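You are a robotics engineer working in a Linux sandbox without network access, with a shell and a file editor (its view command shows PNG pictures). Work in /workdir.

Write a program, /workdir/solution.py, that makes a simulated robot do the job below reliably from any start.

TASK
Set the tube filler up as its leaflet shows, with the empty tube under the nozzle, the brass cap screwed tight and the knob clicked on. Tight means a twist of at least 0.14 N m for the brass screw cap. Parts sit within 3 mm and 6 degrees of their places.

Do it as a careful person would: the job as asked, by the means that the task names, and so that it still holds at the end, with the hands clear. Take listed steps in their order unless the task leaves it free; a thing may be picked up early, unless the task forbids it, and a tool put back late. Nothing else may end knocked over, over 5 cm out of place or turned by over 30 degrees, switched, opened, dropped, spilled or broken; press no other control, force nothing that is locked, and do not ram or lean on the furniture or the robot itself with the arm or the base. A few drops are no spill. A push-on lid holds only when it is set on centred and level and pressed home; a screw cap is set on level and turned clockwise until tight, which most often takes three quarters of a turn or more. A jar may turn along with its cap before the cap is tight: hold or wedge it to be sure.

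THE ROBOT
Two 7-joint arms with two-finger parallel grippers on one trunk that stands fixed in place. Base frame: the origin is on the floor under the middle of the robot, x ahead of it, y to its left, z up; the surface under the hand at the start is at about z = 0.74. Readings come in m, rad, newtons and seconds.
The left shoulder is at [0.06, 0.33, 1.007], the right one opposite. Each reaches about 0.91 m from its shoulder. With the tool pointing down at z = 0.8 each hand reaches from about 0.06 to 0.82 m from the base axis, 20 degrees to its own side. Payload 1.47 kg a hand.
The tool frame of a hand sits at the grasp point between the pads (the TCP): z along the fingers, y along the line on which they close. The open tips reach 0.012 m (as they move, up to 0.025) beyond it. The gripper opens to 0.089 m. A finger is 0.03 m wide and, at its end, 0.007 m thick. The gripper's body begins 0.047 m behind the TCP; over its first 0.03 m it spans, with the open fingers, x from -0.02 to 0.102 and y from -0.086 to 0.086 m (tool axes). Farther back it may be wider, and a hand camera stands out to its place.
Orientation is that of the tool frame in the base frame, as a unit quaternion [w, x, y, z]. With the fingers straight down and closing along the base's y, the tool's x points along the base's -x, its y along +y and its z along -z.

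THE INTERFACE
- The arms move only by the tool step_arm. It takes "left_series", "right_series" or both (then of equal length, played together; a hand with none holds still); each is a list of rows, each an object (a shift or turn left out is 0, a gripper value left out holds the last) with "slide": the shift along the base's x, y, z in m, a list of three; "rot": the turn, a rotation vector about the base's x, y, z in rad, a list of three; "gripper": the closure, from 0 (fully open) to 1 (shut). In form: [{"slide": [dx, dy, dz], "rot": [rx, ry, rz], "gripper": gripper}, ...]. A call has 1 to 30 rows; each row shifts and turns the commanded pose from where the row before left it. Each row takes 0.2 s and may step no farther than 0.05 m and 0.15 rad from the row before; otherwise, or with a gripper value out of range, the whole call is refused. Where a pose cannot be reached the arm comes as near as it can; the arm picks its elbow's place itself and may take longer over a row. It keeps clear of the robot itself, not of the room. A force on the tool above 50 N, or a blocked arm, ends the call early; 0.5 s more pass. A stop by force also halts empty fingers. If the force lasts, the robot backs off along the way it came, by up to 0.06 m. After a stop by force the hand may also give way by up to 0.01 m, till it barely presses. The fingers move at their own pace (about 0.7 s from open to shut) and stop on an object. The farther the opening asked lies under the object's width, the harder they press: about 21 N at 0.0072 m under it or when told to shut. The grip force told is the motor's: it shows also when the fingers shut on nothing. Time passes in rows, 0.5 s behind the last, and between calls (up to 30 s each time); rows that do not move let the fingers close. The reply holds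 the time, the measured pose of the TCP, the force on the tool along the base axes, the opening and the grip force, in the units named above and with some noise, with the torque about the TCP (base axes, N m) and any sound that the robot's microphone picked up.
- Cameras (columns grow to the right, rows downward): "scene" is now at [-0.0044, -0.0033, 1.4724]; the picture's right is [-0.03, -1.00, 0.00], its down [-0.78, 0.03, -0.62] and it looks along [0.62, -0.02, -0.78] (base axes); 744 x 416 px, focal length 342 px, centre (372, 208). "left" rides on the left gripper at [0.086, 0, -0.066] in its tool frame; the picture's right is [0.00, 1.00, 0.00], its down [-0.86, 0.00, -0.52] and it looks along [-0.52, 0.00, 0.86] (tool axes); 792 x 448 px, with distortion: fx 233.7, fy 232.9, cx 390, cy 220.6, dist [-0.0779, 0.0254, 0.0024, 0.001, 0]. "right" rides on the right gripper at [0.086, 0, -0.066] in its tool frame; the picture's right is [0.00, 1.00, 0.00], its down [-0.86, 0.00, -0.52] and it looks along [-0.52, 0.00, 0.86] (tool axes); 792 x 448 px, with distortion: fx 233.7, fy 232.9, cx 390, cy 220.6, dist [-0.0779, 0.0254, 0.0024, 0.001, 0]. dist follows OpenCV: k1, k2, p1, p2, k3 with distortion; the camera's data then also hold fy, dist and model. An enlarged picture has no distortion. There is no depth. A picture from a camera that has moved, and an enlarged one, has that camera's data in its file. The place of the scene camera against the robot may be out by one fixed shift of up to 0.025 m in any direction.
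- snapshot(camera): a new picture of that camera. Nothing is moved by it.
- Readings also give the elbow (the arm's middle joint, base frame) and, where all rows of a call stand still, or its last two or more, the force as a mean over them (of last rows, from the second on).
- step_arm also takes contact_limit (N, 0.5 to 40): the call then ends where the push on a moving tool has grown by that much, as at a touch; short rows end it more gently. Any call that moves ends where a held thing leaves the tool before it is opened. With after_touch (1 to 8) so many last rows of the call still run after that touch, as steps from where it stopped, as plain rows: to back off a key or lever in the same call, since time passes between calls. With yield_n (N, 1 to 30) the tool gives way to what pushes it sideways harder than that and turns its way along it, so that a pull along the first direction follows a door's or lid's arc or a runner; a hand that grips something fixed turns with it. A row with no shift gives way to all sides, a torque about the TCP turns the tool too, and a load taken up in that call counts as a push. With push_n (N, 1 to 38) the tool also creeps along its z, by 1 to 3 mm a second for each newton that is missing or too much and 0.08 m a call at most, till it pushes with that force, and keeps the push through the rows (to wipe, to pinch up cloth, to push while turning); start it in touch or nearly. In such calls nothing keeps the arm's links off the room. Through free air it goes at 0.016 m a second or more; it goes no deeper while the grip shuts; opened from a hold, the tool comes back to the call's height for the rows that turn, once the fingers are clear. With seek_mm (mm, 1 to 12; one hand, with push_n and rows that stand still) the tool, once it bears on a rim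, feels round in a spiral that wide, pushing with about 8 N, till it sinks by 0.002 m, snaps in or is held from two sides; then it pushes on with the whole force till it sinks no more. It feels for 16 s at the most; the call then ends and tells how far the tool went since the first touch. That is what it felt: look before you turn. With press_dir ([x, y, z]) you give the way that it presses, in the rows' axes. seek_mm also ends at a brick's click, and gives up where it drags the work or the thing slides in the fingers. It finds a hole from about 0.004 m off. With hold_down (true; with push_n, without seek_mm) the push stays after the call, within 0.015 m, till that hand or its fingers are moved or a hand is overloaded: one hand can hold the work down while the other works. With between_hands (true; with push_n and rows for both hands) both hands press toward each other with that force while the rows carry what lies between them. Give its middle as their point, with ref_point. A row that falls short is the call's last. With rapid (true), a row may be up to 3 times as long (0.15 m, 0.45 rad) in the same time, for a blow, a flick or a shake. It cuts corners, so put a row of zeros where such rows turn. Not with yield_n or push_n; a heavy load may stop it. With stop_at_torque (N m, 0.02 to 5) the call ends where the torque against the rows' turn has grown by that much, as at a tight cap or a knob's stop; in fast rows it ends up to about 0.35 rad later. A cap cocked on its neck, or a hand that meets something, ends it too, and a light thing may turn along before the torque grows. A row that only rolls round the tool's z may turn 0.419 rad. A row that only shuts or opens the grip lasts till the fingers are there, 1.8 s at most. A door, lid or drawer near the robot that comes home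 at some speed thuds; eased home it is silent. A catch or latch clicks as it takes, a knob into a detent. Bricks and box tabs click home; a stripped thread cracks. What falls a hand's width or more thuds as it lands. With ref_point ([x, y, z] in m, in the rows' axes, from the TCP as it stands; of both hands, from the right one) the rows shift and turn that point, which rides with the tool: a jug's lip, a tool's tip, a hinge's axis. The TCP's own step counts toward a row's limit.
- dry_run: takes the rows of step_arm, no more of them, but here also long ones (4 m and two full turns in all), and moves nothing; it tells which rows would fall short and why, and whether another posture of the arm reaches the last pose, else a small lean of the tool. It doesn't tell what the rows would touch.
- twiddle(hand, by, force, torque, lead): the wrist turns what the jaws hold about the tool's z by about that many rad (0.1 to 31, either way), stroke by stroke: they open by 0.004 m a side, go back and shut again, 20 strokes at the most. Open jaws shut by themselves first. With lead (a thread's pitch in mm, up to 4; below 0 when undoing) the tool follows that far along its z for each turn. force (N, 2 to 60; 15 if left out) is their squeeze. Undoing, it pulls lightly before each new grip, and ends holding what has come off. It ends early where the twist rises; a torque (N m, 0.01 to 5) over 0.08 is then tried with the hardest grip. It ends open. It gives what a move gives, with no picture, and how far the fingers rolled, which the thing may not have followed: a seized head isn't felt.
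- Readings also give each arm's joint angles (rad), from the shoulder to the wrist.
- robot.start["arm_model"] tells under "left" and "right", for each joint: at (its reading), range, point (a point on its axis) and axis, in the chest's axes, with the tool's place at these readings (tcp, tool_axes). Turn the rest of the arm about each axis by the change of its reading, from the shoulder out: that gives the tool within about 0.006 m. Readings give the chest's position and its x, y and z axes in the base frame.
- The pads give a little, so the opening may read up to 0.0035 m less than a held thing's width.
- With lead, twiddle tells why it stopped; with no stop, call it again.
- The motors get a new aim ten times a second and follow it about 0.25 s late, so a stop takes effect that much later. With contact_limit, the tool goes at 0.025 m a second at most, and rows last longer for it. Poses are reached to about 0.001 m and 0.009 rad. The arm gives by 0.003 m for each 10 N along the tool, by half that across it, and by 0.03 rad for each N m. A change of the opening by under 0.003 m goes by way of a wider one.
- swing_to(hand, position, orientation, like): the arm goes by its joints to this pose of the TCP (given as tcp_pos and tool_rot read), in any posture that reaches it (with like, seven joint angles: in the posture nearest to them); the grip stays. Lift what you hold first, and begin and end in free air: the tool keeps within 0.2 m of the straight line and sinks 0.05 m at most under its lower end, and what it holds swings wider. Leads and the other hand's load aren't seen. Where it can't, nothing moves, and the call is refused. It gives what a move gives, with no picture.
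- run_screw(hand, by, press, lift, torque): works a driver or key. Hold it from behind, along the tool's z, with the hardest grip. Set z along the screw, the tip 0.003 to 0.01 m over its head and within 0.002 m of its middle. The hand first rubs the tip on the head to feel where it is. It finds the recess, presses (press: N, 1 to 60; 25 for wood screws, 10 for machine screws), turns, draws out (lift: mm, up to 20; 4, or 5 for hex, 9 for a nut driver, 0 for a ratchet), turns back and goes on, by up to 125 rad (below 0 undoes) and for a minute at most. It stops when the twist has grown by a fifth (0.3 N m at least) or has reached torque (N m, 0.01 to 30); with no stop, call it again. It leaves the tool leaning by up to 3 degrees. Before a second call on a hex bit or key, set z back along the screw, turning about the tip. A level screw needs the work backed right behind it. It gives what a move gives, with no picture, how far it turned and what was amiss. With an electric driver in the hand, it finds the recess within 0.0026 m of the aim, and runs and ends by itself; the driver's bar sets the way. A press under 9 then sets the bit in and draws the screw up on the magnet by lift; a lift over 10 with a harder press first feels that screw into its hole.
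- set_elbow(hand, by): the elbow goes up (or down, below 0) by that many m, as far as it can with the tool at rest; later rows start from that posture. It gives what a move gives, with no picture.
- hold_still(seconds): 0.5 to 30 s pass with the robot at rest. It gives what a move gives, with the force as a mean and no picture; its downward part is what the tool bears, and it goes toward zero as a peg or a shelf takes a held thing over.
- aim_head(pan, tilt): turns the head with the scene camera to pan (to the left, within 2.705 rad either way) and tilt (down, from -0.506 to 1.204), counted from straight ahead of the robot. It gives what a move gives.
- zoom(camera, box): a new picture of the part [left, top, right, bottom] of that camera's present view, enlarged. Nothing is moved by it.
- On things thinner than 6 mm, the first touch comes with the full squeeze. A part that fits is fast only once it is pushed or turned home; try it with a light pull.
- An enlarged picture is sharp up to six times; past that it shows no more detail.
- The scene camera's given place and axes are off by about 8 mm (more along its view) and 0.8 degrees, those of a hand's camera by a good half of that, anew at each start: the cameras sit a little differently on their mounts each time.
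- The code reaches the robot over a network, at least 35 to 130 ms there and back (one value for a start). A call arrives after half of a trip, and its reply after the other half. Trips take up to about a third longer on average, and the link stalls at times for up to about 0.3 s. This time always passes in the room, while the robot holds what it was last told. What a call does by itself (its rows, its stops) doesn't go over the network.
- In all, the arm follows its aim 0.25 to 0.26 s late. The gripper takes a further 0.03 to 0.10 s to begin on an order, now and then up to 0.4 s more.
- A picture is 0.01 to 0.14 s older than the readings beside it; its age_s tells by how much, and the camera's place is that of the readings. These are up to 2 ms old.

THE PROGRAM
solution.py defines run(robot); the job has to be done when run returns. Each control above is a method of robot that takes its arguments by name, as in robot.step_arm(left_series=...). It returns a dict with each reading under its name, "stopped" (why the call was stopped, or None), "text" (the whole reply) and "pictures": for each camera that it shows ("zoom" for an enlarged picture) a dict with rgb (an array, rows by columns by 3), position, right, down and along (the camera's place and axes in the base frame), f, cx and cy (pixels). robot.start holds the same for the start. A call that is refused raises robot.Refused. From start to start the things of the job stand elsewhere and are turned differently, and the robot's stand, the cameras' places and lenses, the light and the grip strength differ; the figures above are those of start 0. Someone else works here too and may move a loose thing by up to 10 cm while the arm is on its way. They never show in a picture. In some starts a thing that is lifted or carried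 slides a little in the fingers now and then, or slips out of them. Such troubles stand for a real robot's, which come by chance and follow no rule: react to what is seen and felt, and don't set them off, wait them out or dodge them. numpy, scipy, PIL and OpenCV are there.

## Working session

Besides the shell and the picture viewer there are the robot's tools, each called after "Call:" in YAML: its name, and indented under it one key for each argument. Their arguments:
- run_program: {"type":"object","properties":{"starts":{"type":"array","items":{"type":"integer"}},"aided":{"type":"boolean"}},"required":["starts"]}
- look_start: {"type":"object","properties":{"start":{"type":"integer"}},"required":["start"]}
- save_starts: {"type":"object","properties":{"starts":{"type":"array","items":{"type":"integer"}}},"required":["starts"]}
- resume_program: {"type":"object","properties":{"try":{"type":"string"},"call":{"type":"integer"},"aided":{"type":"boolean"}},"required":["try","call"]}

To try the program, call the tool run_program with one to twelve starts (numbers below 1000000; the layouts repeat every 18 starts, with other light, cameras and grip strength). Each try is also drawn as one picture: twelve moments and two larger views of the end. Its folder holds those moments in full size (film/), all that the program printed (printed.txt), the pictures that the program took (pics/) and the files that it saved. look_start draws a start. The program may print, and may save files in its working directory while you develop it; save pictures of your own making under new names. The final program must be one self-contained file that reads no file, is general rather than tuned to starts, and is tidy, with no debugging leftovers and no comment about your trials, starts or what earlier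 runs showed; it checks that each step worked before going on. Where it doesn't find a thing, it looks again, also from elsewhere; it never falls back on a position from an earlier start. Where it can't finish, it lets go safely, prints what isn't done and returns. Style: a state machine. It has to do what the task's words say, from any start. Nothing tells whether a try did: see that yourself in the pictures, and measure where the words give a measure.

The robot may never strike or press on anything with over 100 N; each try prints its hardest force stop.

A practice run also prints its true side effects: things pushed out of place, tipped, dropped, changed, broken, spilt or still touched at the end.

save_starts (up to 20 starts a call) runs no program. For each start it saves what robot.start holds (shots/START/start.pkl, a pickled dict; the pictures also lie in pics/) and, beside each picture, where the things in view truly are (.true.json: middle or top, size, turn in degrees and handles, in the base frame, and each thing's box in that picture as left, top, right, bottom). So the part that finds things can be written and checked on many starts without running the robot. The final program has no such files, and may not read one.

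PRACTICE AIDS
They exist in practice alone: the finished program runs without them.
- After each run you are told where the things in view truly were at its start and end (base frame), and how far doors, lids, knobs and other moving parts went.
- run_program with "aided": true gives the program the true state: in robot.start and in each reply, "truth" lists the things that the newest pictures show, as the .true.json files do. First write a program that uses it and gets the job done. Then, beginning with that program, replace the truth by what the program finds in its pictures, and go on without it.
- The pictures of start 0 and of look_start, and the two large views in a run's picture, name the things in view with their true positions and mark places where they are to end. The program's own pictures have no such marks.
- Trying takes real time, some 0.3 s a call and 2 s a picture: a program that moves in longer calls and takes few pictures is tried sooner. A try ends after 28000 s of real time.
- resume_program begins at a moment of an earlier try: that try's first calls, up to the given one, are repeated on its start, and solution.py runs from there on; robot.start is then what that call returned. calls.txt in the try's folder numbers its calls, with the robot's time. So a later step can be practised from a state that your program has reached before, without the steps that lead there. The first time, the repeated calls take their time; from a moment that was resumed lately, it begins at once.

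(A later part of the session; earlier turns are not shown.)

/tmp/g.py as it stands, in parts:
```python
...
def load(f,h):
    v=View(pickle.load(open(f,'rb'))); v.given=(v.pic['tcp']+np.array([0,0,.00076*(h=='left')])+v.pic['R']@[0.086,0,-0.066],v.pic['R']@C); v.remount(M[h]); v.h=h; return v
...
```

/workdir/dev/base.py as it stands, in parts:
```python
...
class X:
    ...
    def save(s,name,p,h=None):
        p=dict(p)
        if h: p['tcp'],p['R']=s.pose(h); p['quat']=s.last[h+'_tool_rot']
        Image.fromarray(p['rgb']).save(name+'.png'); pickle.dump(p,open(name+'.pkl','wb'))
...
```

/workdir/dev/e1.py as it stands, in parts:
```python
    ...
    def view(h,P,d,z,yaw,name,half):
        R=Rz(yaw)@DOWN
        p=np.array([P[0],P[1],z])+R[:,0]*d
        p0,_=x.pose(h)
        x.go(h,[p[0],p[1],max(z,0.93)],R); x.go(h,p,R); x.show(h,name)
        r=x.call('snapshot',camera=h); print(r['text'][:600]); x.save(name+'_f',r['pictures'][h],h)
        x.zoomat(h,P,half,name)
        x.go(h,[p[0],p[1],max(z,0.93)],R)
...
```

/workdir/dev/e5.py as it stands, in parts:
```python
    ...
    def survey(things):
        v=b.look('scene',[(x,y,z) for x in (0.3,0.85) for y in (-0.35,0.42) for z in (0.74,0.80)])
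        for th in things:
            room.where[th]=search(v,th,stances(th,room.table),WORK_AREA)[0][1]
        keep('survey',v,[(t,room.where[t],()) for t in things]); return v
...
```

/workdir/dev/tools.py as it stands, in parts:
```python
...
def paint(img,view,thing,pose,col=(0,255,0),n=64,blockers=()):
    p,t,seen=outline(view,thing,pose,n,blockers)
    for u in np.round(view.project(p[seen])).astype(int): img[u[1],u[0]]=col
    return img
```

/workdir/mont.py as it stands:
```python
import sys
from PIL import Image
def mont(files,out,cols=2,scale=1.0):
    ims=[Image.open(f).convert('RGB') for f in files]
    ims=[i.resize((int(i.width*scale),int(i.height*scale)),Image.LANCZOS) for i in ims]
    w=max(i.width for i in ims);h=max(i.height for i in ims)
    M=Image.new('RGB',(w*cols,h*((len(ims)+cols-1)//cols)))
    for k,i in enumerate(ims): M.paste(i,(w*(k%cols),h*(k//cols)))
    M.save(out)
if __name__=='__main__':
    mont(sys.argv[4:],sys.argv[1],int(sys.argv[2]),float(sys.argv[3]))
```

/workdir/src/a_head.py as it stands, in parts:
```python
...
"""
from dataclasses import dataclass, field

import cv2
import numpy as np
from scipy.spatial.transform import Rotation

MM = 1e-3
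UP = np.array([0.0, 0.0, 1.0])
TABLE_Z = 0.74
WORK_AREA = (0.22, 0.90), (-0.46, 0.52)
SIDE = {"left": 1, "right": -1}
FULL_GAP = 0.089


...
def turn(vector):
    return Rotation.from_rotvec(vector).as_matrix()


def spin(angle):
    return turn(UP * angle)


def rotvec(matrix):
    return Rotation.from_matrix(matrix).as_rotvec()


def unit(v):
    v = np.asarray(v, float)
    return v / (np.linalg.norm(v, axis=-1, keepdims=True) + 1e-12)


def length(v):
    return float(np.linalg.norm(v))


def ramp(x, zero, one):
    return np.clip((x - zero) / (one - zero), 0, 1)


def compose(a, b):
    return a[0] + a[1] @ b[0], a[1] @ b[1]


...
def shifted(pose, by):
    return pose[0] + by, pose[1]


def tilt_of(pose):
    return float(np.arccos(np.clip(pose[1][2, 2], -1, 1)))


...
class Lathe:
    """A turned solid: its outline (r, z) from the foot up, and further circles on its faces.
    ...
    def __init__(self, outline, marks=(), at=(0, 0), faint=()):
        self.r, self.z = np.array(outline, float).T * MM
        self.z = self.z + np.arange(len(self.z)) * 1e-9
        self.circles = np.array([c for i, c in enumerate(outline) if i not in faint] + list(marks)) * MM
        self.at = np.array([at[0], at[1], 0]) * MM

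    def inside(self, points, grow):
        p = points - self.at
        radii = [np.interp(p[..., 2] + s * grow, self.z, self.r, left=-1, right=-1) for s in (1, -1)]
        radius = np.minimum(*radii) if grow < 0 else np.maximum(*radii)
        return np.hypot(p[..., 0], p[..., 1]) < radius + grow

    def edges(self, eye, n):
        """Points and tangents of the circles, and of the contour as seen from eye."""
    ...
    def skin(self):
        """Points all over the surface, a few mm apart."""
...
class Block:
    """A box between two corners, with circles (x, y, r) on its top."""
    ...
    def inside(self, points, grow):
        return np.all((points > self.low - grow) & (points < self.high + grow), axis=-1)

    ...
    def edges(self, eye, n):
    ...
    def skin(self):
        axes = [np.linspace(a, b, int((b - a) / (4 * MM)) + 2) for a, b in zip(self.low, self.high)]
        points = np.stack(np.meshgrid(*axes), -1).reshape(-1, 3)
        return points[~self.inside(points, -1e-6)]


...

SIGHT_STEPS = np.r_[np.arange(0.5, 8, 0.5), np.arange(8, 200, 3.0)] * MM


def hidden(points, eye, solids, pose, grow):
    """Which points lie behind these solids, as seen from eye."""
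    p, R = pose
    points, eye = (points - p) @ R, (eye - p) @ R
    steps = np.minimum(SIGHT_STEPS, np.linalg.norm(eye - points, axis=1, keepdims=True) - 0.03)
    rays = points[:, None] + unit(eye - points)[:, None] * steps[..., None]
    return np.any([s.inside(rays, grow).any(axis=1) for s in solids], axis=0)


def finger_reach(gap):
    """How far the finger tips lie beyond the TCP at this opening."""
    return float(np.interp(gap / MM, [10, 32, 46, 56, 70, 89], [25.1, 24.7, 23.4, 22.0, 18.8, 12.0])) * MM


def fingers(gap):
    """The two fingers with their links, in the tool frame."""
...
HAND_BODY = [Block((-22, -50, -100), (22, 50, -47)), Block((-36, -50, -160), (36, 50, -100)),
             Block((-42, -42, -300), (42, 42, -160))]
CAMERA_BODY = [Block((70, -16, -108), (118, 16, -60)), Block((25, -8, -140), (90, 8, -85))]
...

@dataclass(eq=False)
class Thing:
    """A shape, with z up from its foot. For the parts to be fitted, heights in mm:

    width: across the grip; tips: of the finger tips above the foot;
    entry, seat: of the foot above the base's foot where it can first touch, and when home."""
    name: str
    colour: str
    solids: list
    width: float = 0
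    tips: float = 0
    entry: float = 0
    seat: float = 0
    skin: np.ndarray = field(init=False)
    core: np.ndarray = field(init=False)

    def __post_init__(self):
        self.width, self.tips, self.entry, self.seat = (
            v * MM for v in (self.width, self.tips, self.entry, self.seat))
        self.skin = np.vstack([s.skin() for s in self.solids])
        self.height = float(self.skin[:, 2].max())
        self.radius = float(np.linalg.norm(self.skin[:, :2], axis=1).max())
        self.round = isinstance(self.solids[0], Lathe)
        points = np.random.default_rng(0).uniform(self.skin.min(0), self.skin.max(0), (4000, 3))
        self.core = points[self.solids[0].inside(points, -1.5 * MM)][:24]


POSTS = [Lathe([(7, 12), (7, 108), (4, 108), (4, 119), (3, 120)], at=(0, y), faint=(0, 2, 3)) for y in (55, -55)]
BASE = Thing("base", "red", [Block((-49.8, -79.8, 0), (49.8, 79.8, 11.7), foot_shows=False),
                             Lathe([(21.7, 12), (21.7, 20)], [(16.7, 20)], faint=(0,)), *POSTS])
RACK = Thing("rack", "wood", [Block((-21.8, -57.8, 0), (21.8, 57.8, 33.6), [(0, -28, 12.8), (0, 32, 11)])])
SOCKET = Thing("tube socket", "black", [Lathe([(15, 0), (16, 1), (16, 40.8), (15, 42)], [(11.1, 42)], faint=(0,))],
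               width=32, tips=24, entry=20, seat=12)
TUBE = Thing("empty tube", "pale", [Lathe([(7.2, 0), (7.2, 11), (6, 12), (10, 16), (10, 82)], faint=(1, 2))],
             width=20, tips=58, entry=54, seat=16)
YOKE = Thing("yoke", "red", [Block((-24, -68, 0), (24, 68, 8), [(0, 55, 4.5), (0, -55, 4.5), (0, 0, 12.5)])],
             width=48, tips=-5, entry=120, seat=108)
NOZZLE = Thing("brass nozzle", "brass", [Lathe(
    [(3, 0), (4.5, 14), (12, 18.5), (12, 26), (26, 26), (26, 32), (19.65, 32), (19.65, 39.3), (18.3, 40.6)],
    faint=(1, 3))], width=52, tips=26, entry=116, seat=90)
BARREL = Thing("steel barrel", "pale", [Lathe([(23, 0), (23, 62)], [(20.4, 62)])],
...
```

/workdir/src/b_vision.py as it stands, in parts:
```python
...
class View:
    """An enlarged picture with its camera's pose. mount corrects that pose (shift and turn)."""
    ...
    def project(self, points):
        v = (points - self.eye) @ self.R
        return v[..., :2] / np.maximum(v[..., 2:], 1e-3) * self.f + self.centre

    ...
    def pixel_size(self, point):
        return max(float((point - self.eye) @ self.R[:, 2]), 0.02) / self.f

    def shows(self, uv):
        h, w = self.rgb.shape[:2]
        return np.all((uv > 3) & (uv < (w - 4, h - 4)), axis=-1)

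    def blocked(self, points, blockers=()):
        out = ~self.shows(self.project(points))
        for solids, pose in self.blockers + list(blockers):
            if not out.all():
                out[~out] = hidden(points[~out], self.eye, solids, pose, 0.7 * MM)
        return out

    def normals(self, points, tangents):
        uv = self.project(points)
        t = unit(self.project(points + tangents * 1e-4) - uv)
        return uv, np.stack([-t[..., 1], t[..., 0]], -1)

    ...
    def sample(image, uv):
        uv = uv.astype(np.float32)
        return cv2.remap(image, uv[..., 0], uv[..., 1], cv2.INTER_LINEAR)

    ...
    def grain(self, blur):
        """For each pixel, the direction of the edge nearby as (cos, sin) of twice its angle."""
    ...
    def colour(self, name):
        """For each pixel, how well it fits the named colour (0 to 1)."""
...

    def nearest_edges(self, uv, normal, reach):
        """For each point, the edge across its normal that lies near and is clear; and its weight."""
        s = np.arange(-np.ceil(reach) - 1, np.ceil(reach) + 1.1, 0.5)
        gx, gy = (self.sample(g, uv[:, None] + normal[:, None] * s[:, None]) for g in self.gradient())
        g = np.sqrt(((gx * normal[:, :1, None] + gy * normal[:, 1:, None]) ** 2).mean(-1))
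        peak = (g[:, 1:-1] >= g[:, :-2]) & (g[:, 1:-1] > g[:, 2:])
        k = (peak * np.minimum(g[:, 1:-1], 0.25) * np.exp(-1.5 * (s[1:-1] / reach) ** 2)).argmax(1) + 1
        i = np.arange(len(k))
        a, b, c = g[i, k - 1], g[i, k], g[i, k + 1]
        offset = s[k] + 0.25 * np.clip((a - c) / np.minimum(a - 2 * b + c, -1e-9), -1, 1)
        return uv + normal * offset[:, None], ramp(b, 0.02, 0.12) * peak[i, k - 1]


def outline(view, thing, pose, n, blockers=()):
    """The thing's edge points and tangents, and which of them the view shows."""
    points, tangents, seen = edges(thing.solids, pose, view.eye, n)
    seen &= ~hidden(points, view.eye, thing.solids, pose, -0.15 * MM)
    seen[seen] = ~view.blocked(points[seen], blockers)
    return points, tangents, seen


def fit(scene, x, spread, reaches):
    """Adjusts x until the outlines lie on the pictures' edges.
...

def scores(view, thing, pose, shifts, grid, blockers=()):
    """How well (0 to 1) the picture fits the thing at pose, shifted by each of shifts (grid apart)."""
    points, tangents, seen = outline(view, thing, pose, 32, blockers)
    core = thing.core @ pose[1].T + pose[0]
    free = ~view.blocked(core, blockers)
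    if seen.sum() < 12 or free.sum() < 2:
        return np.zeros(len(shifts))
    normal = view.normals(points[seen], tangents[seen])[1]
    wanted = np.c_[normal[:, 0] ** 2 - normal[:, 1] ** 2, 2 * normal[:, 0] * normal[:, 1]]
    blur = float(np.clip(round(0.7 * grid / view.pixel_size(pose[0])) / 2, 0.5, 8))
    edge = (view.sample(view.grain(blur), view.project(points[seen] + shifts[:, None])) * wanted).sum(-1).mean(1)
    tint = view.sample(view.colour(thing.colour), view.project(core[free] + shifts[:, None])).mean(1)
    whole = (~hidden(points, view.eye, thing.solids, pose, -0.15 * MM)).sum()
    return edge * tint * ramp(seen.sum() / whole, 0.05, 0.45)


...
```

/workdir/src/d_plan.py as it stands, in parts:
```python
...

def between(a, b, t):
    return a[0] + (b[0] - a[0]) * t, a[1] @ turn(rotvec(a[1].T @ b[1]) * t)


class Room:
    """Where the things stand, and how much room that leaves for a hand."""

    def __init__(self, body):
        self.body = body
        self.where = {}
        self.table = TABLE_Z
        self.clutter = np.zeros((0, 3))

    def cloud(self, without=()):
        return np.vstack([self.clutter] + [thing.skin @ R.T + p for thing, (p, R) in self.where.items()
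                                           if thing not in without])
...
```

View /tmp/m.png

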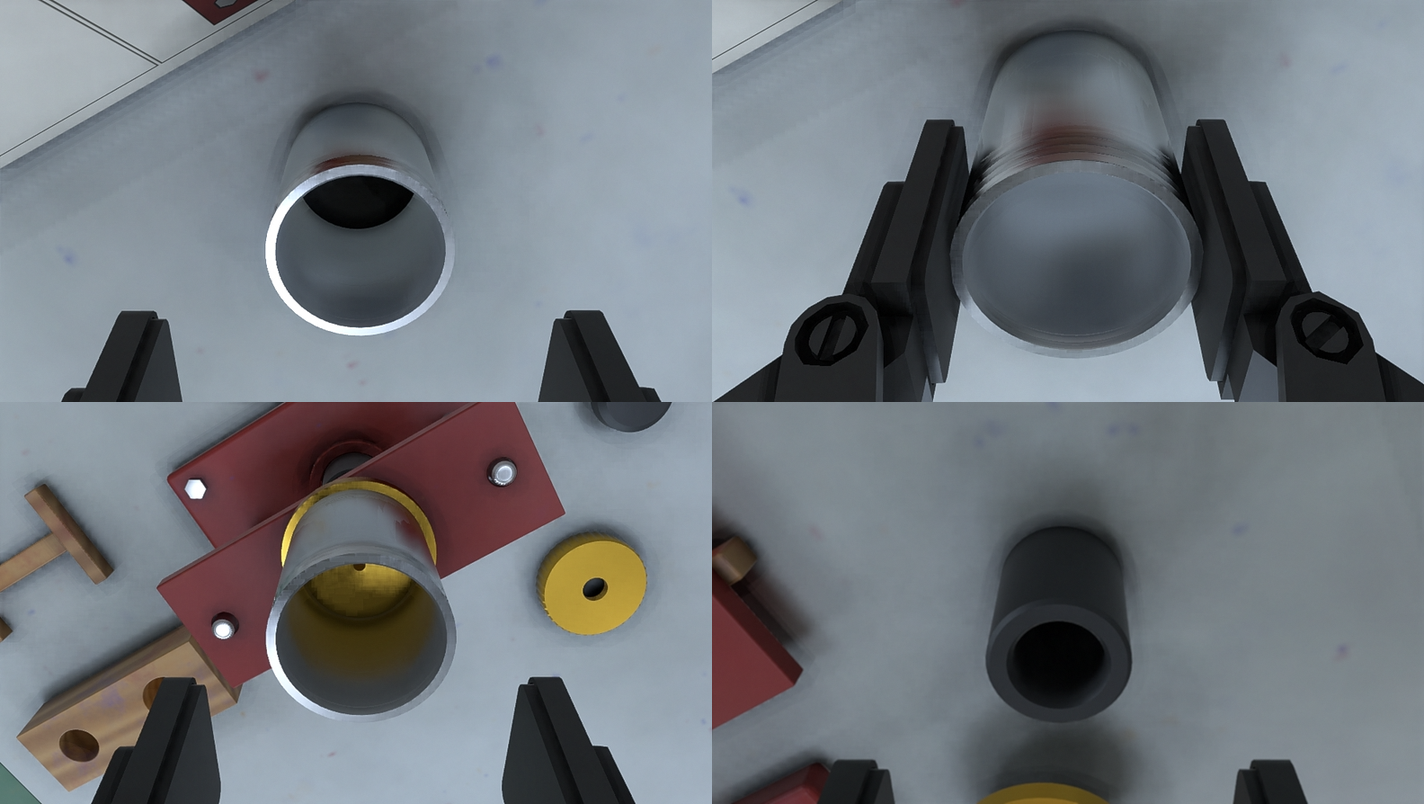

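```bash
cd /workdir; cp -r src /workdir/dev/src_old; python3 - <<'EOF'
import re
s=open('src/a_head.py').read()
s=s.replace('''from dataclasses import dataclass, field

import cv2
import numpy as np
from scipy.spatial.transform import Rotation
''','''from collections import Counter
from dataclasses import dataclass, field
from itertools import product

import cv2
import numpy as np
from scipy import ndimage
from scipy.spatial.transform import Rotation
''')
s=s.replace('''WORK_AREA = (0.22, 0.90), (-0.46, 0.52)
SIDE = {"left": 1, "right": -1}
FULL_GAP = 0.089
''','''WORK_AREA = (0.22, 0.90), (-0.50, 0.56)
SIDE = {"left": 1, "right": -1}
FULL_GAP = 0.089
SQUEEZE = 9 * MM
CAP_TORQUE = 0.22
THREAD_PITCH_MM = 2.0
''')
s=s.replace('''def tilt_of(pose):
    return float(np.arccos(np.clip(pose[1][2, 2], -1, 1)))
''','''def between(a, b, t):
    return a[0] + (b[0] - a[0]) * t, a[1] @ turn(rotvec(a[1].T @ b[1]) * t)


def placed(points, pose):
    return points @ pose[1].T + pose[0]


def angle_between(a, b):
    return float(np.arccos(np.clip(a @ b, -1, 1)))


def tilt_of(pose):
    return angle_between(pose[1][:, 2], UP)
''')
s=s.replace('''        self.at = np.array([at[0], at[1], 0]) * MM

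''','''        self.at = np.array([at[0], at[1], 0]) * MM
        self.low = self.at + (-self.r.max(), -self.r.max(), self.z[0])
        self.high = self.at + (self.r.max(), self.r.max(), self.z[-1])

''')
a=s.index('def hidden('); b=s.index('def finger_reach')
s=s[:a]+'''def hidden(points, eye, solids, pose, grow):
    """Which points lie behind these solids, as seen from eye."""
    p, R = pose
    points, eye = (points - p) @ R, (eye - p) @ R
    toward, far = unit(eye - points), np.linalg.norm(eye - points, axis=1, keepdims=True)
    out = np.zeros(len(points), bool)
    for solid in solids:
        aside = np.linalg.norm(np.cross((solid.low + solid.high) / 2 - points, toward), axis=1)
        near = ~out & (aside < length(solid.high - solid.low) / 2 + MM)
        rays = points[near, None] + toward[near, None] * np.minimum(SIGHT_STEPS, far[near] - 0.03)[..., None]
        out[near] = solid.inside(rays, grow).any(axis=1)
    return out


'''+s[b:]
s=s.replace('np.arange(8, 200, 3.0)]','np.arange(8, 260, 3.0)]')
s=s.replace('''             Block((-42, -42, -300), (42, 42, -160))]''','''             Block((-42, -42, -300), (42, 42, -160)), Block((-56, -18, -135), (-22, 18, -82))]''')
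a=s.index('@dataclass(eq=False)')
s=s[:a]+'''@dataclass(eq=False)
class Thing:
    """A shape, with z up from its foot. For the parts to be fitted, in mm and degrees:

    width: across the grip; grip: height of the point that the fingers pinch;
    bites: how far the finger tips may reach past that point;
    entry, seat: height of the foot above the base's foot where it can first touch, and when home;
    rests: the tilts at which it lies steadily on the bench."""
    name: str
    colour: str
    solids: list
    width: float = 0
    grip: float = 0
    bites: tuple = ()
    entry: float = 0
    seat: float = 0
    rests: tuple = (0,)
    skin: np.ndarray = field(init=False)
    core: np.ndarray = field(init=False)

    def __post_init__(self):
        self.width, self.grip, self.bites, self.entry, self.seat = (
            np.array(v) * MM for v in (self.width, self.grip, self.bites, self.entry, self.seat))
        self.rests = np.radians(self.rests)
        self.skin = np.vstack([s.skin() for s in self.solids])
        self.box = Block(self.skin.min(0) / MM, self.skin.max(0) / MM)
        self.height = float(self.skin[:, 2].max())
        self.radius = float(np.linalg.norm(self.skin[:, :2], axis=1).max())
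        self.round = isinstance(self.solids[0], Lathe)
        points = np.random.default_rng(0).uniform(self.skin.min(0), self.skin.max(0), (4000, 3))
        self.core = points[self.solids[0].inside(points, -1.5 * MM)][:24]

    def middle(self, pose):
        return placed(UP * self.height / 2, pose)

    def lowest(self, pose):
        return float(placed(self.skin, pose)[:, 2].min())

    def resting(self, R, level):
        """The pose with this rotation that rests on a level, with the middle over x = y = 0."""
        return UP * (level - (self.skin @ R[2]).min()) - R[:, 2] * (1, 1, 0) * self.height / 2, R

    def stances(self, level, tilts):
        """The resting poses at these tilts, turned every way that makes a difference."""
        turns = [(tilt, yaw) for tilt in tilts for yaw in (
            np.arange(0, 2 * np.pi if self is RACK else np.pi, 0.1) if not self.round
            else np.arange(0, 2 * np.pi, np.pi / 12) if np.sin(tilt) > 0.1 else [0])]
        return [self.resting(spin(yaw) @ turn([0, tilt, 0]), level) for tilt, yaw in turns]


POSTS = [Lathe([(7, 12), (7, 108), (4, 108), (4, 119), (3, 120)], at=(0, y), faint=(0, 2, 3)) for y in (55, -55)]
BASE = Thing("base", "red", [Block((-49.8, -79.8, 0), (49.8, 79.8, 11.7), foot_shows=False),
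                             Lathe([(21.7, 12), (21.7, 20)], [(16.7, 20)], faint=(0,)), *POSTS])
RACK = Thing("rack", "wood", [Block((-21.8, -57.8, 0), (21.8, 57.8, 33.6), [(0, -28, 12.8), (0, 32, 11)])])
SOCKET = Thing("tube socket", "black", [Lathe([(15, 0), (16, 1), (16, 40.8), (15, 42)], [(11.1, 42)], faint=(0,))],
               width=32, grip=29, bites=(11, 6, 2), entry=20, seat=14, rests=(0, 90, 180))
TUBE = Thing("empty tube", "pale", [Lathe([(7.2, 0), (7.2, 11), (6, 12), (10, 16), (10, 82)], faint=(1, 2))],
             width=20, grip=62, bites=(13, 5, 0), entry=56, seat=19, rests=(90,))
YOKE = Thing("yoke", "red", [Block((-24, -68, 0), (24, 68, 8), [(0, 55, 4.5), (0, -55, 4.5), (0, 0, 12.5)])],
             width=48, grip=4, bites=(10, 2.4), entry=120, seat=108)
NOZZLE = Thing("brass nozzle", "brass", [Lathe(
    [(3, 0), (4.5, 14), (12, 18.5), (12, 26), (26, 26), (26, 32), (19.65, 32), (19.65, 39.3), (18.3, 40.6)],
    faint=(1, 3))], width=52, grip=29, bites=(10, 5, 2), entry=116, seat=90, rests=(48.5, 90, 180))
BARREL = Thing("steel barrel", "pale", [Lathe([(23, 0), (23, 62)], [(20.4, 62), (20.4, 0)])],
               width=46, grip=36, bites=(12, 5), entry=131, seat=122, rests=(0, 90, 180))
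PISTON = Thing("piston", "pale", [Lathe(
    [(18.6, 0), (19.6, 1), (19.6, 13), (18.6, 14), (6, 14), (6, 81), (4.8, 82)], faint=(0, 3))],
    width=12, grip=70, bites=(13, 5, 0), entry=184, seat=130.7, rests=(0, 101.3))
CAP = Thing("brass screw cap", "brass", [Lathe(
    [(27.8, 0), (27.8, 13.8), (26.9, 14.9)], [(6.4, 14.9), (23.5, 0)], faint=(1,))],
    width=56, grip=7.5, bites=(5, 2), entry=213, seat=178.7, rests=(0, 90, 180))
KNOB = Thing("palm knob", "black", [Lathe(
    [(11, 0), (11, 7.2), (18, 12), (18, 20.9), (15, 24)], [(6.2, 0)], faint=(1,))],
    width=36, grip=16.5, bites=(11, 4.5), entry=213, seat=201, rests=(0, 59.7, 90, 180))
PARTS = [SOCKET, TUBE, YOKE, NOZZLE, BARREL, PISTON, CAP, KNOB]
TUBE_IN_RACK = np.array([0, 32, 4]) * MM, np.eye(3)
YOKE_STAND = 12 * MM
CAP_TIGHT = 174.6 * MM
'''
open('src/a_head.py','w').write(s)

s=open('src/b_vision.py').read()
s=s.replace('''    def nearest_edges(''','''    def near_edges(self, pixels):
        """For each pixel, whether there is an edge within so many pixels."""
        if "calm" not in self.cache:
            calm = np.linalg.norm(self.grain(1.0), axis=-1) < 0.25
            self.cache["calm"] = cv2.distanceTransform(calm.astype(np.uint8), cv2.DIST_L2, 3)
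        return (self.cache["calm"] < pixels).astype(np.float32)

    def nearest_edges(''')
s=s.replace('''    def blocked(self, points, blockers=()):
        out = ~self.shows(self.project(points))
        for solids, pose in self.blockers + list(blockers):
            if not out.all():
                out[~out] = hidden(points[~out], self.eye, solids, pose, 0.7 * MM)
        return out
''','''    def blocked(self, points, blockers=()):
        """Which points are out of the picture, or behind the hand or these (solids, pose)."""
        out = ~self.shows(self.project(points))
        for solids, pose in self.blockers + list(blockers):
            if not out.all():
                out[~out] = hidden(points[~out], self.eye, solids, pose, 0.7 * MM)
        return out
''')
a=s.index('def scores(')
s=s[:a]+'''def agreement(view, points, tangents, shifts, blur):
    """For each shift and each edge point, how well (-1 to 1) the picture shows that edge."""
    normal = view.normals(points, tangents)[1]
    wanted = np.c_[normal[:, 0] ** 2 - normal[:, 1] ** 2, 2 * normal[:, 0] * normal[:, 1]]
    return (view.sample(view.grain(blur), view.project(points + shifts[:, None])) * wanted).sum(-1)


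def scores(view, thing, pose, shifts, grid, blockers=()):
    """How well (0 to 1) the picture fits the thing at pose, shifted by each of shifts (grid apart)."""
    points, tangents, facing = edges(thing.solids, pose, view.eye, 32)
    facing &= ~hidden(points, view.eye, thing.solids, pose, -0.15 * MM)
    seen = np.flatnonzero(facing)[~view.blocked(points[facing], blockers)]
    core = placed(thing.core, pose)
    core = core[~view.blocked(core, blockers)]
    if len(seen) < 12 or len(core) < 1:
        return np.zeros(len(shifts))
    blur = float(np.clip(round(0.7 * grid / view.pixel_size(pose[0])) / 2, 0.5, 8))
    edge = agreement(view, points[seen], tangents[seen], shifts, blur).mean(1)
    tint = view.sample(view.colour(thing.colour), view.project(core + shifts[:, None])).mean(1)
    return edge * tint * ramp(len(seen) / facing.sum(), 0.05, 0.45)


def score(view, thing, pose, blockers=()):
    return float(scores(view, thing, pose, np.zeros((1, 3)), 0, blockers)[0])


def evidence(view, thing, pose, blockers=()):
    """The edges that are there less those that are not: tells apart poses of the same silhouette."""
    points, tangents, seen = outline(view, thing, pose, 48, blockers)
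    return float((agreement(view, points[seen], tangents[seen], np.zeros((1, 3)), 0.5) - 0.3).sum()) if seen.any() else 0


def lattice(x_range, y_range, grid):
    x, y = np.meshgrid(*(np.arange(a, b + 1e-9, grid) for a, b in (x_range, y_range)))
    return np.c_[x.ravel(), y.ravel(), np.zeros(x.size)]


def around(point, by):
    return (point[0] - by, point[0] + by), (point[1] - by, point[1] + by)


def settle(view, thing, pose, spread, span, blockers=(), axes=np.eye(3)):
    """The pose nearby that fits best. spread: for the shifts along and the turns about the axes."""
    free = np.flatnonzero(spread)
    pivot = thing.middle(pose)

    def moved(x):
        d = np.zeros(6)
        d[free] = x
        R = turn(axes @ d[3:])
        return pivot + axes @ d[:3] + R @ (pose[0] - pivot), R @ pose[1]

    wide = max(span / view.pixel_size(pivot), 3)
    reaches = np.r_[np.geomspace(wide, 2, 3 + int(np.log2(wide))), 1.5]
    return moved(fit(lambda x: [(view, thing, moved(x), blockers)], np.zeros(len(free)),
                     np.array(spread)[free], reaches))


def search(view, thing, stances, area, keep=3, grid=3 * MM, blockers=()):
    """The best (score, pose) for the thing anywhere in area; stances are poses at x = y = 0."""
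    cells = lattice(*area, grid)
    middles = cells + thing.middle(stances[0])
    busy = view.near_edges(1.2 * thing.radius / view.pixel_size(middles.mean(0)))
    cells = cells[np.concatenate([view.sample(busy, view.project(some[:, None]))[:, 0] > 0.5
                                  for some in np.array_split(middles, len(cells) // 30000 + 1)])]
    if not len(cells):
        return []
    tile = 0.15 * length(view.eye - middles.mean(0))
    hits = []
    for stance in stances:
        core = placed(thing.core[:6], stance)
        tint = np.concatenate([view.sample(view.colour(thing.colour), view.project(core + some[:, None])).mean(1)
                               for some in np.array_split(cells, len(cells) // 30000 + 1)])
        likely = cells[tint > 0.35]
        tiles = np.floor((likely[:, :2] - cells[:, :2].min(0)) / tile) @ (1, 1000)
        for t in np.unique(tiles):
            group = likely[tiles == t]
            middle = group.mean(0)
            s = scores(view, thing, shifted(stance, middle), group - middle, grid)
            for _ in range(2):
                best = group[s.argmax()]
                hits.append((s.max(), shifted(stance, best)))
                s[np.linalg.norm(group - best, axis=1) < 0.02] = -1
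    found, tried = [], []
    for rough, pose in sorted(hits, key=lambda h: -h[0]):
        if len(tried) >= 2 * keep + 2 or rough < 0.08:
            break
        if all(length(pose[0] - p) > 0.008 or length(pose[1][:, 2] - R[:, 2]) > 0.4 for p, R in tried):
            tried.append(pose)
            fine = lattice(*around((0, 0), grid), grid / 4)
            pose = shifted(pose, fine[scores(view, thing, pose, fine, grid / 4, blockers).argmax()])
            turns = not thing.round or abs(pose[1][2, 2]) < 0.99
            pose = settle(view, thing, pose, [2 * MM, 2 * MM, 0, 0, 0, 0.1 * turns], (1 + 2 * turns) * MM, blockers)
            found.append((score(view, thing, pose, blockers), pose))
    return sorted(found, key=lambda h: -h[0])[:keep]


def clutter(view, where, level):
    """Points on whatever stands on the bench besides the known things, as tall as it could be."""
    def disc(size):
        return cv2.getStructuringElement(cv2.MORPH_ELLIPSE, (size, size))

    known = np.zeros(view.rgb.shape[:2], np.uint8)
    for thing, pose in where.items():
        cv2.fillConvexPoly(known, cv2.convexHull(view.project(placed(thing.skin, pose)).astype(np.int32)), 1)
    plain = (np.linalg.norm(view.grain(1.5), axis=-1) < 0.12) & (view.colour("bench") > 0.3)
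    plain = cv2.morphologyEx(plain.astype(np.uint8) | cv2.dilate(known, disc(17)), cv2.MORPH_OPEN, disc(9))
    _, labels, sizes, _ = cv2.connectedComponentsWithStats(plain, connectivity=4)
    taken = (plain == 0) | (sizes[labels, cv2.CC_STAT_AREA] < 0.02 * plain.size)
    taken = cv2.erode(cv2.morphologyEx(taken.astype(np.uint8), cv2.MORPH_OPEN, disc(15)), disc(5))
    points = np.stack(np.mgrid[0.3:1.05:0.012, -0.62:0.62:0.012, level:level + 0.26:0.012], -1)
    uv = np.clip(np.round(view.project(points)).astype(int), 0, np.array(taken.shape[::-1]) - 1)
    solid = np.logical_and.accumulate(taken[uv[..., 1], uv[..., 0]] > 0, axis=2)
    return points[solid & ~ndimage.binary_erosion(solid, border_value=1)]
'''
open('src/b_vision.py','w').write(s)
EOF
cat > /tmp/t2.py <<'EOF'
from dev.tools import *
from mont import mont
fs=[]
for s in (1,3,6,8,11,13):
    d=pickle.load(open(f'runs/007_start{s}/survey.pkl','rb'))[0]
    v=View(d,d['pose'],np.zeros(6)); where={}
    t0=time.time()
    for th in [BASE,RACK,YOKE,SOCKET,NOZZLE,BARREL,PISTON,CAP,KNOB]:
        H=search(v,th,th.stances(.74+YOKE_STAND*(th is YOKE),[0]),WORK_AREA); where[th]=H[0][1]
        print(th.name[-6:],[round(h[0],2) for h in H],end=' ')
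    where[TUBE]=compose(where[RACK],TUBE_IN_RACK)
    print(search(v,TUBE,[(UP*.744,np.eye(3))],around(where[RACK][0],.07),keep=1,blockers=[(RACK.solids,where[RACK])])[0][1][0]-where[TUBE][0],time.time()-t0)
    C=clutter(v,where,.74); print(len(C))
    img=v.rgb.copy()
    for th,p in where.items(): paint(img,v,th,p)
    for p,u in zip(C,np.round(v.project(C*[1,1,0]+UP*.74)).astype(int)):
        if v.shows(u): cv2.circle(img,tuple(u.tolist()),1,(int(255*min(1,(p[2]-.74)/.12)),0,255-int(255*min(1,(p[2]-.74)/.12))),-1)
    Image.fromarray(img).save(f'/tmp/s{s}.png'); fs.append(f'/tmp/s{s}.png')
mont(fs,'/tmp/m.png',2,0.9)
EOF
python3 /tmp/t2.py
```

```text
base [0.6, 0.33, 0.31] rack [0.78, 0.32, 0.31] yoke [0.78, 0.44, 0.39] socket [0.89, 0.53, 0.28] nozzle [0.66, 0.61, 0.11] barrel [0.73, 0.37, 0.33] piston [0.57, 0.31, 0.29] ew cap [0.81, 0.49, 0.36] m knob [0.73, 0.6, 0.59] [0.003 0.    0.   ] 12.593759536743164
3519
base [0.57, 0.29, 0.25] rack [0.63, 0.35, 0.28] yoke [0.81, 0.5, 0.43] socket [0.85, 0.56, 0.34] nozzle [0.61, 0.54, 0.48] barrel [0.76, 0.39, 0.35] piston [0.57, 0.32, 0.3] ew cap [0.89, 0.36, 0.33] m knob [0.8, 0.52, 0.5] [0.001 0.    0.   ] 10.993037462234497
3435
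base [0.61, 0.27, 0.22] rack [0.74, 0.36, 0.32] yoke [0.83, 0.59, 0.51] socket [0.86, 0.53, 0.31] nozzle [0.83, 0.58, 0.43] barrel [0.66, 0.48, 0.38] piston [0.68, 0.42, 0.35] ew cap [0.86, 0.71, 0.43] m knob [0.8, 0.57, 0.55] [0.003 0.001 0.   ] 10.026283025741577
2571
base [0.61, 0.36, 0.34] rack [0.8, 0.31, 0.3] yoke [0.81, 0.46, 0.4] socket [0.84, 0.51, 0.24] nozzle [0.81, 0.57, 0.39] barrel [0.65, 0.51, 0.45] piston [0.61, 0.31, 0.31] ew cap [0.87, 0.71, 0.26] m knob [0.68, 0.53, 0.52] [0.004 0.001 0.   ] 10.14043116569519
2587
base [0.51, 0.3, 0.16] rack [0.77, 0.34, 0.3] yoke [0.85, 0.32, 0.3] socket [0.84, 0.56, 0.34] nozzle [0.75, 0.63, 0.39] barrel [0.73, 0.41, 0.41] piston [0.61, 0.32, 0.28] ew cap [0.81, 0.55, 0.37] m knob [0.79, 0.78, 0.56] [0.001 0.    0.   ] 9.264030694961548
3176
base [0.58, 0.35, 0.3] rack [0.74, 0.41, 0.34] yoke [0.81, 0.39, 0.39] socket [0.83, 0.56, 0.29] nozzle [0.83, 0.55, 0.46] barrel [0.69, 0.49, 0.37] piston [0.66, 0.32, 0.26] ew cap [0.89, 0.73, 0.45] m knob [0.78, 0.59, 0.53] [-0.022 -0.09   0.   ] 9.316345930099487
3934
```

View /tmp/m.png

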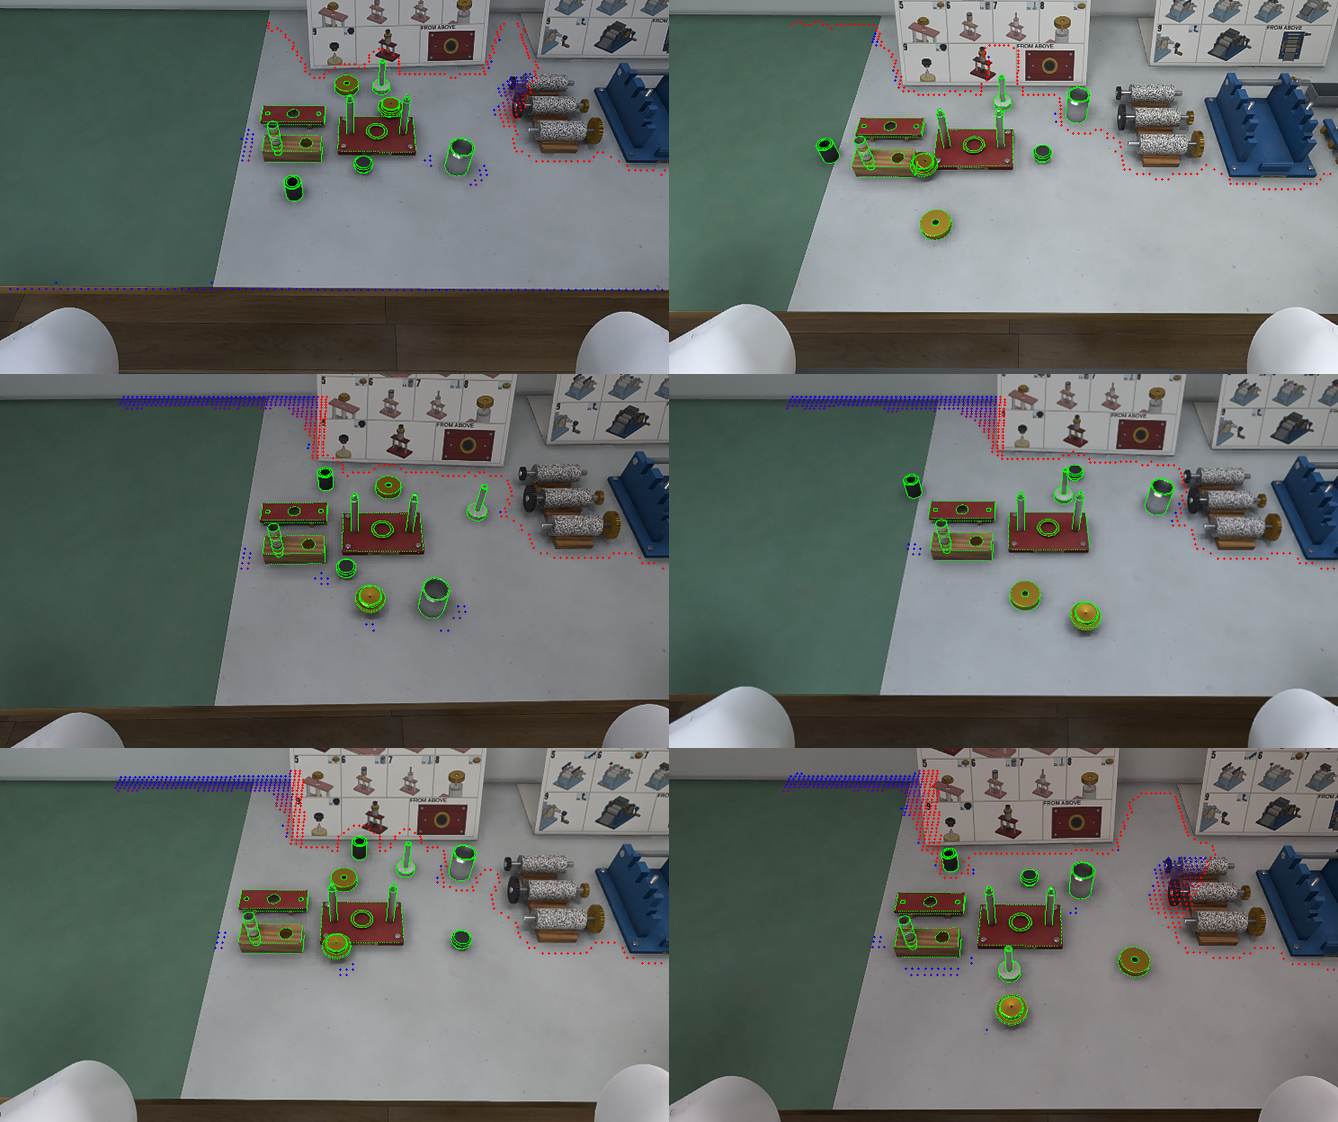

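```bash
cd /workdir; python3 - <<'EOF'
s=open('src/b_vision.py').read()
a=s.index('def clutter(')
s=s[:a]+'''def clutter(view, where, level):
    """Points on whatever stands on the bench besides the known things, taken to be low at its rim."""
    def disc(size):
        return cv2.getStructuringElement(cv2.MORPH_ELLIPSE, (size, size))

    known = np.zeros(view.rgb.shape[:2], np.uint8)
    for thing, pose in where.items():
        cv2.fillConvexPoly(known, cv2.convexHull(view.project(placed(thing.skin, pose)).astype(np.int32)), 1)
    unknown = 1 - cv2.dilate(known, disc(15))
    taken = (np.linalg.norm(view.grain(0.5), axis=-1) > 0.45) | (view.colour("bench") < 0.1)
    taken = cv2.morphologyEx(taken.astype(np.uint8) * unknown, cv2.MORPH_CLOSE, disc(23)) * unknown
    taken = cv2.morphologyEx(taken, cv2.MORPH_OPEN, disc(15))
    step = 0.012
    points = np.stack(np.mgrid[0.3:1.1:step, -0.62:0.62:step, level:level + 0.26:step], -1)
    uv = np.clip(np.round(view.project(points)).astype(int), 0, np.array(taken.shape[::-1]) - 1)
    solid = np.logical_and.accumulate(taken[uv[..., 1], uv[..., 0]] > 0, axis=2)
    inward = ndimage.distance_transform_edt(solid[..., 0]) * step
    solid &= points[..., 2] - level < 0.05 + 1.6 * inward[..., None]
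    return points[solid & ~ndimage.binary_erosion(solid, border_value=1)]
'''
open('src/b_vision.py','w').write(s)
EOF
python3 /tmp/t2.py >/dev/null
```

```text
(no output)
```

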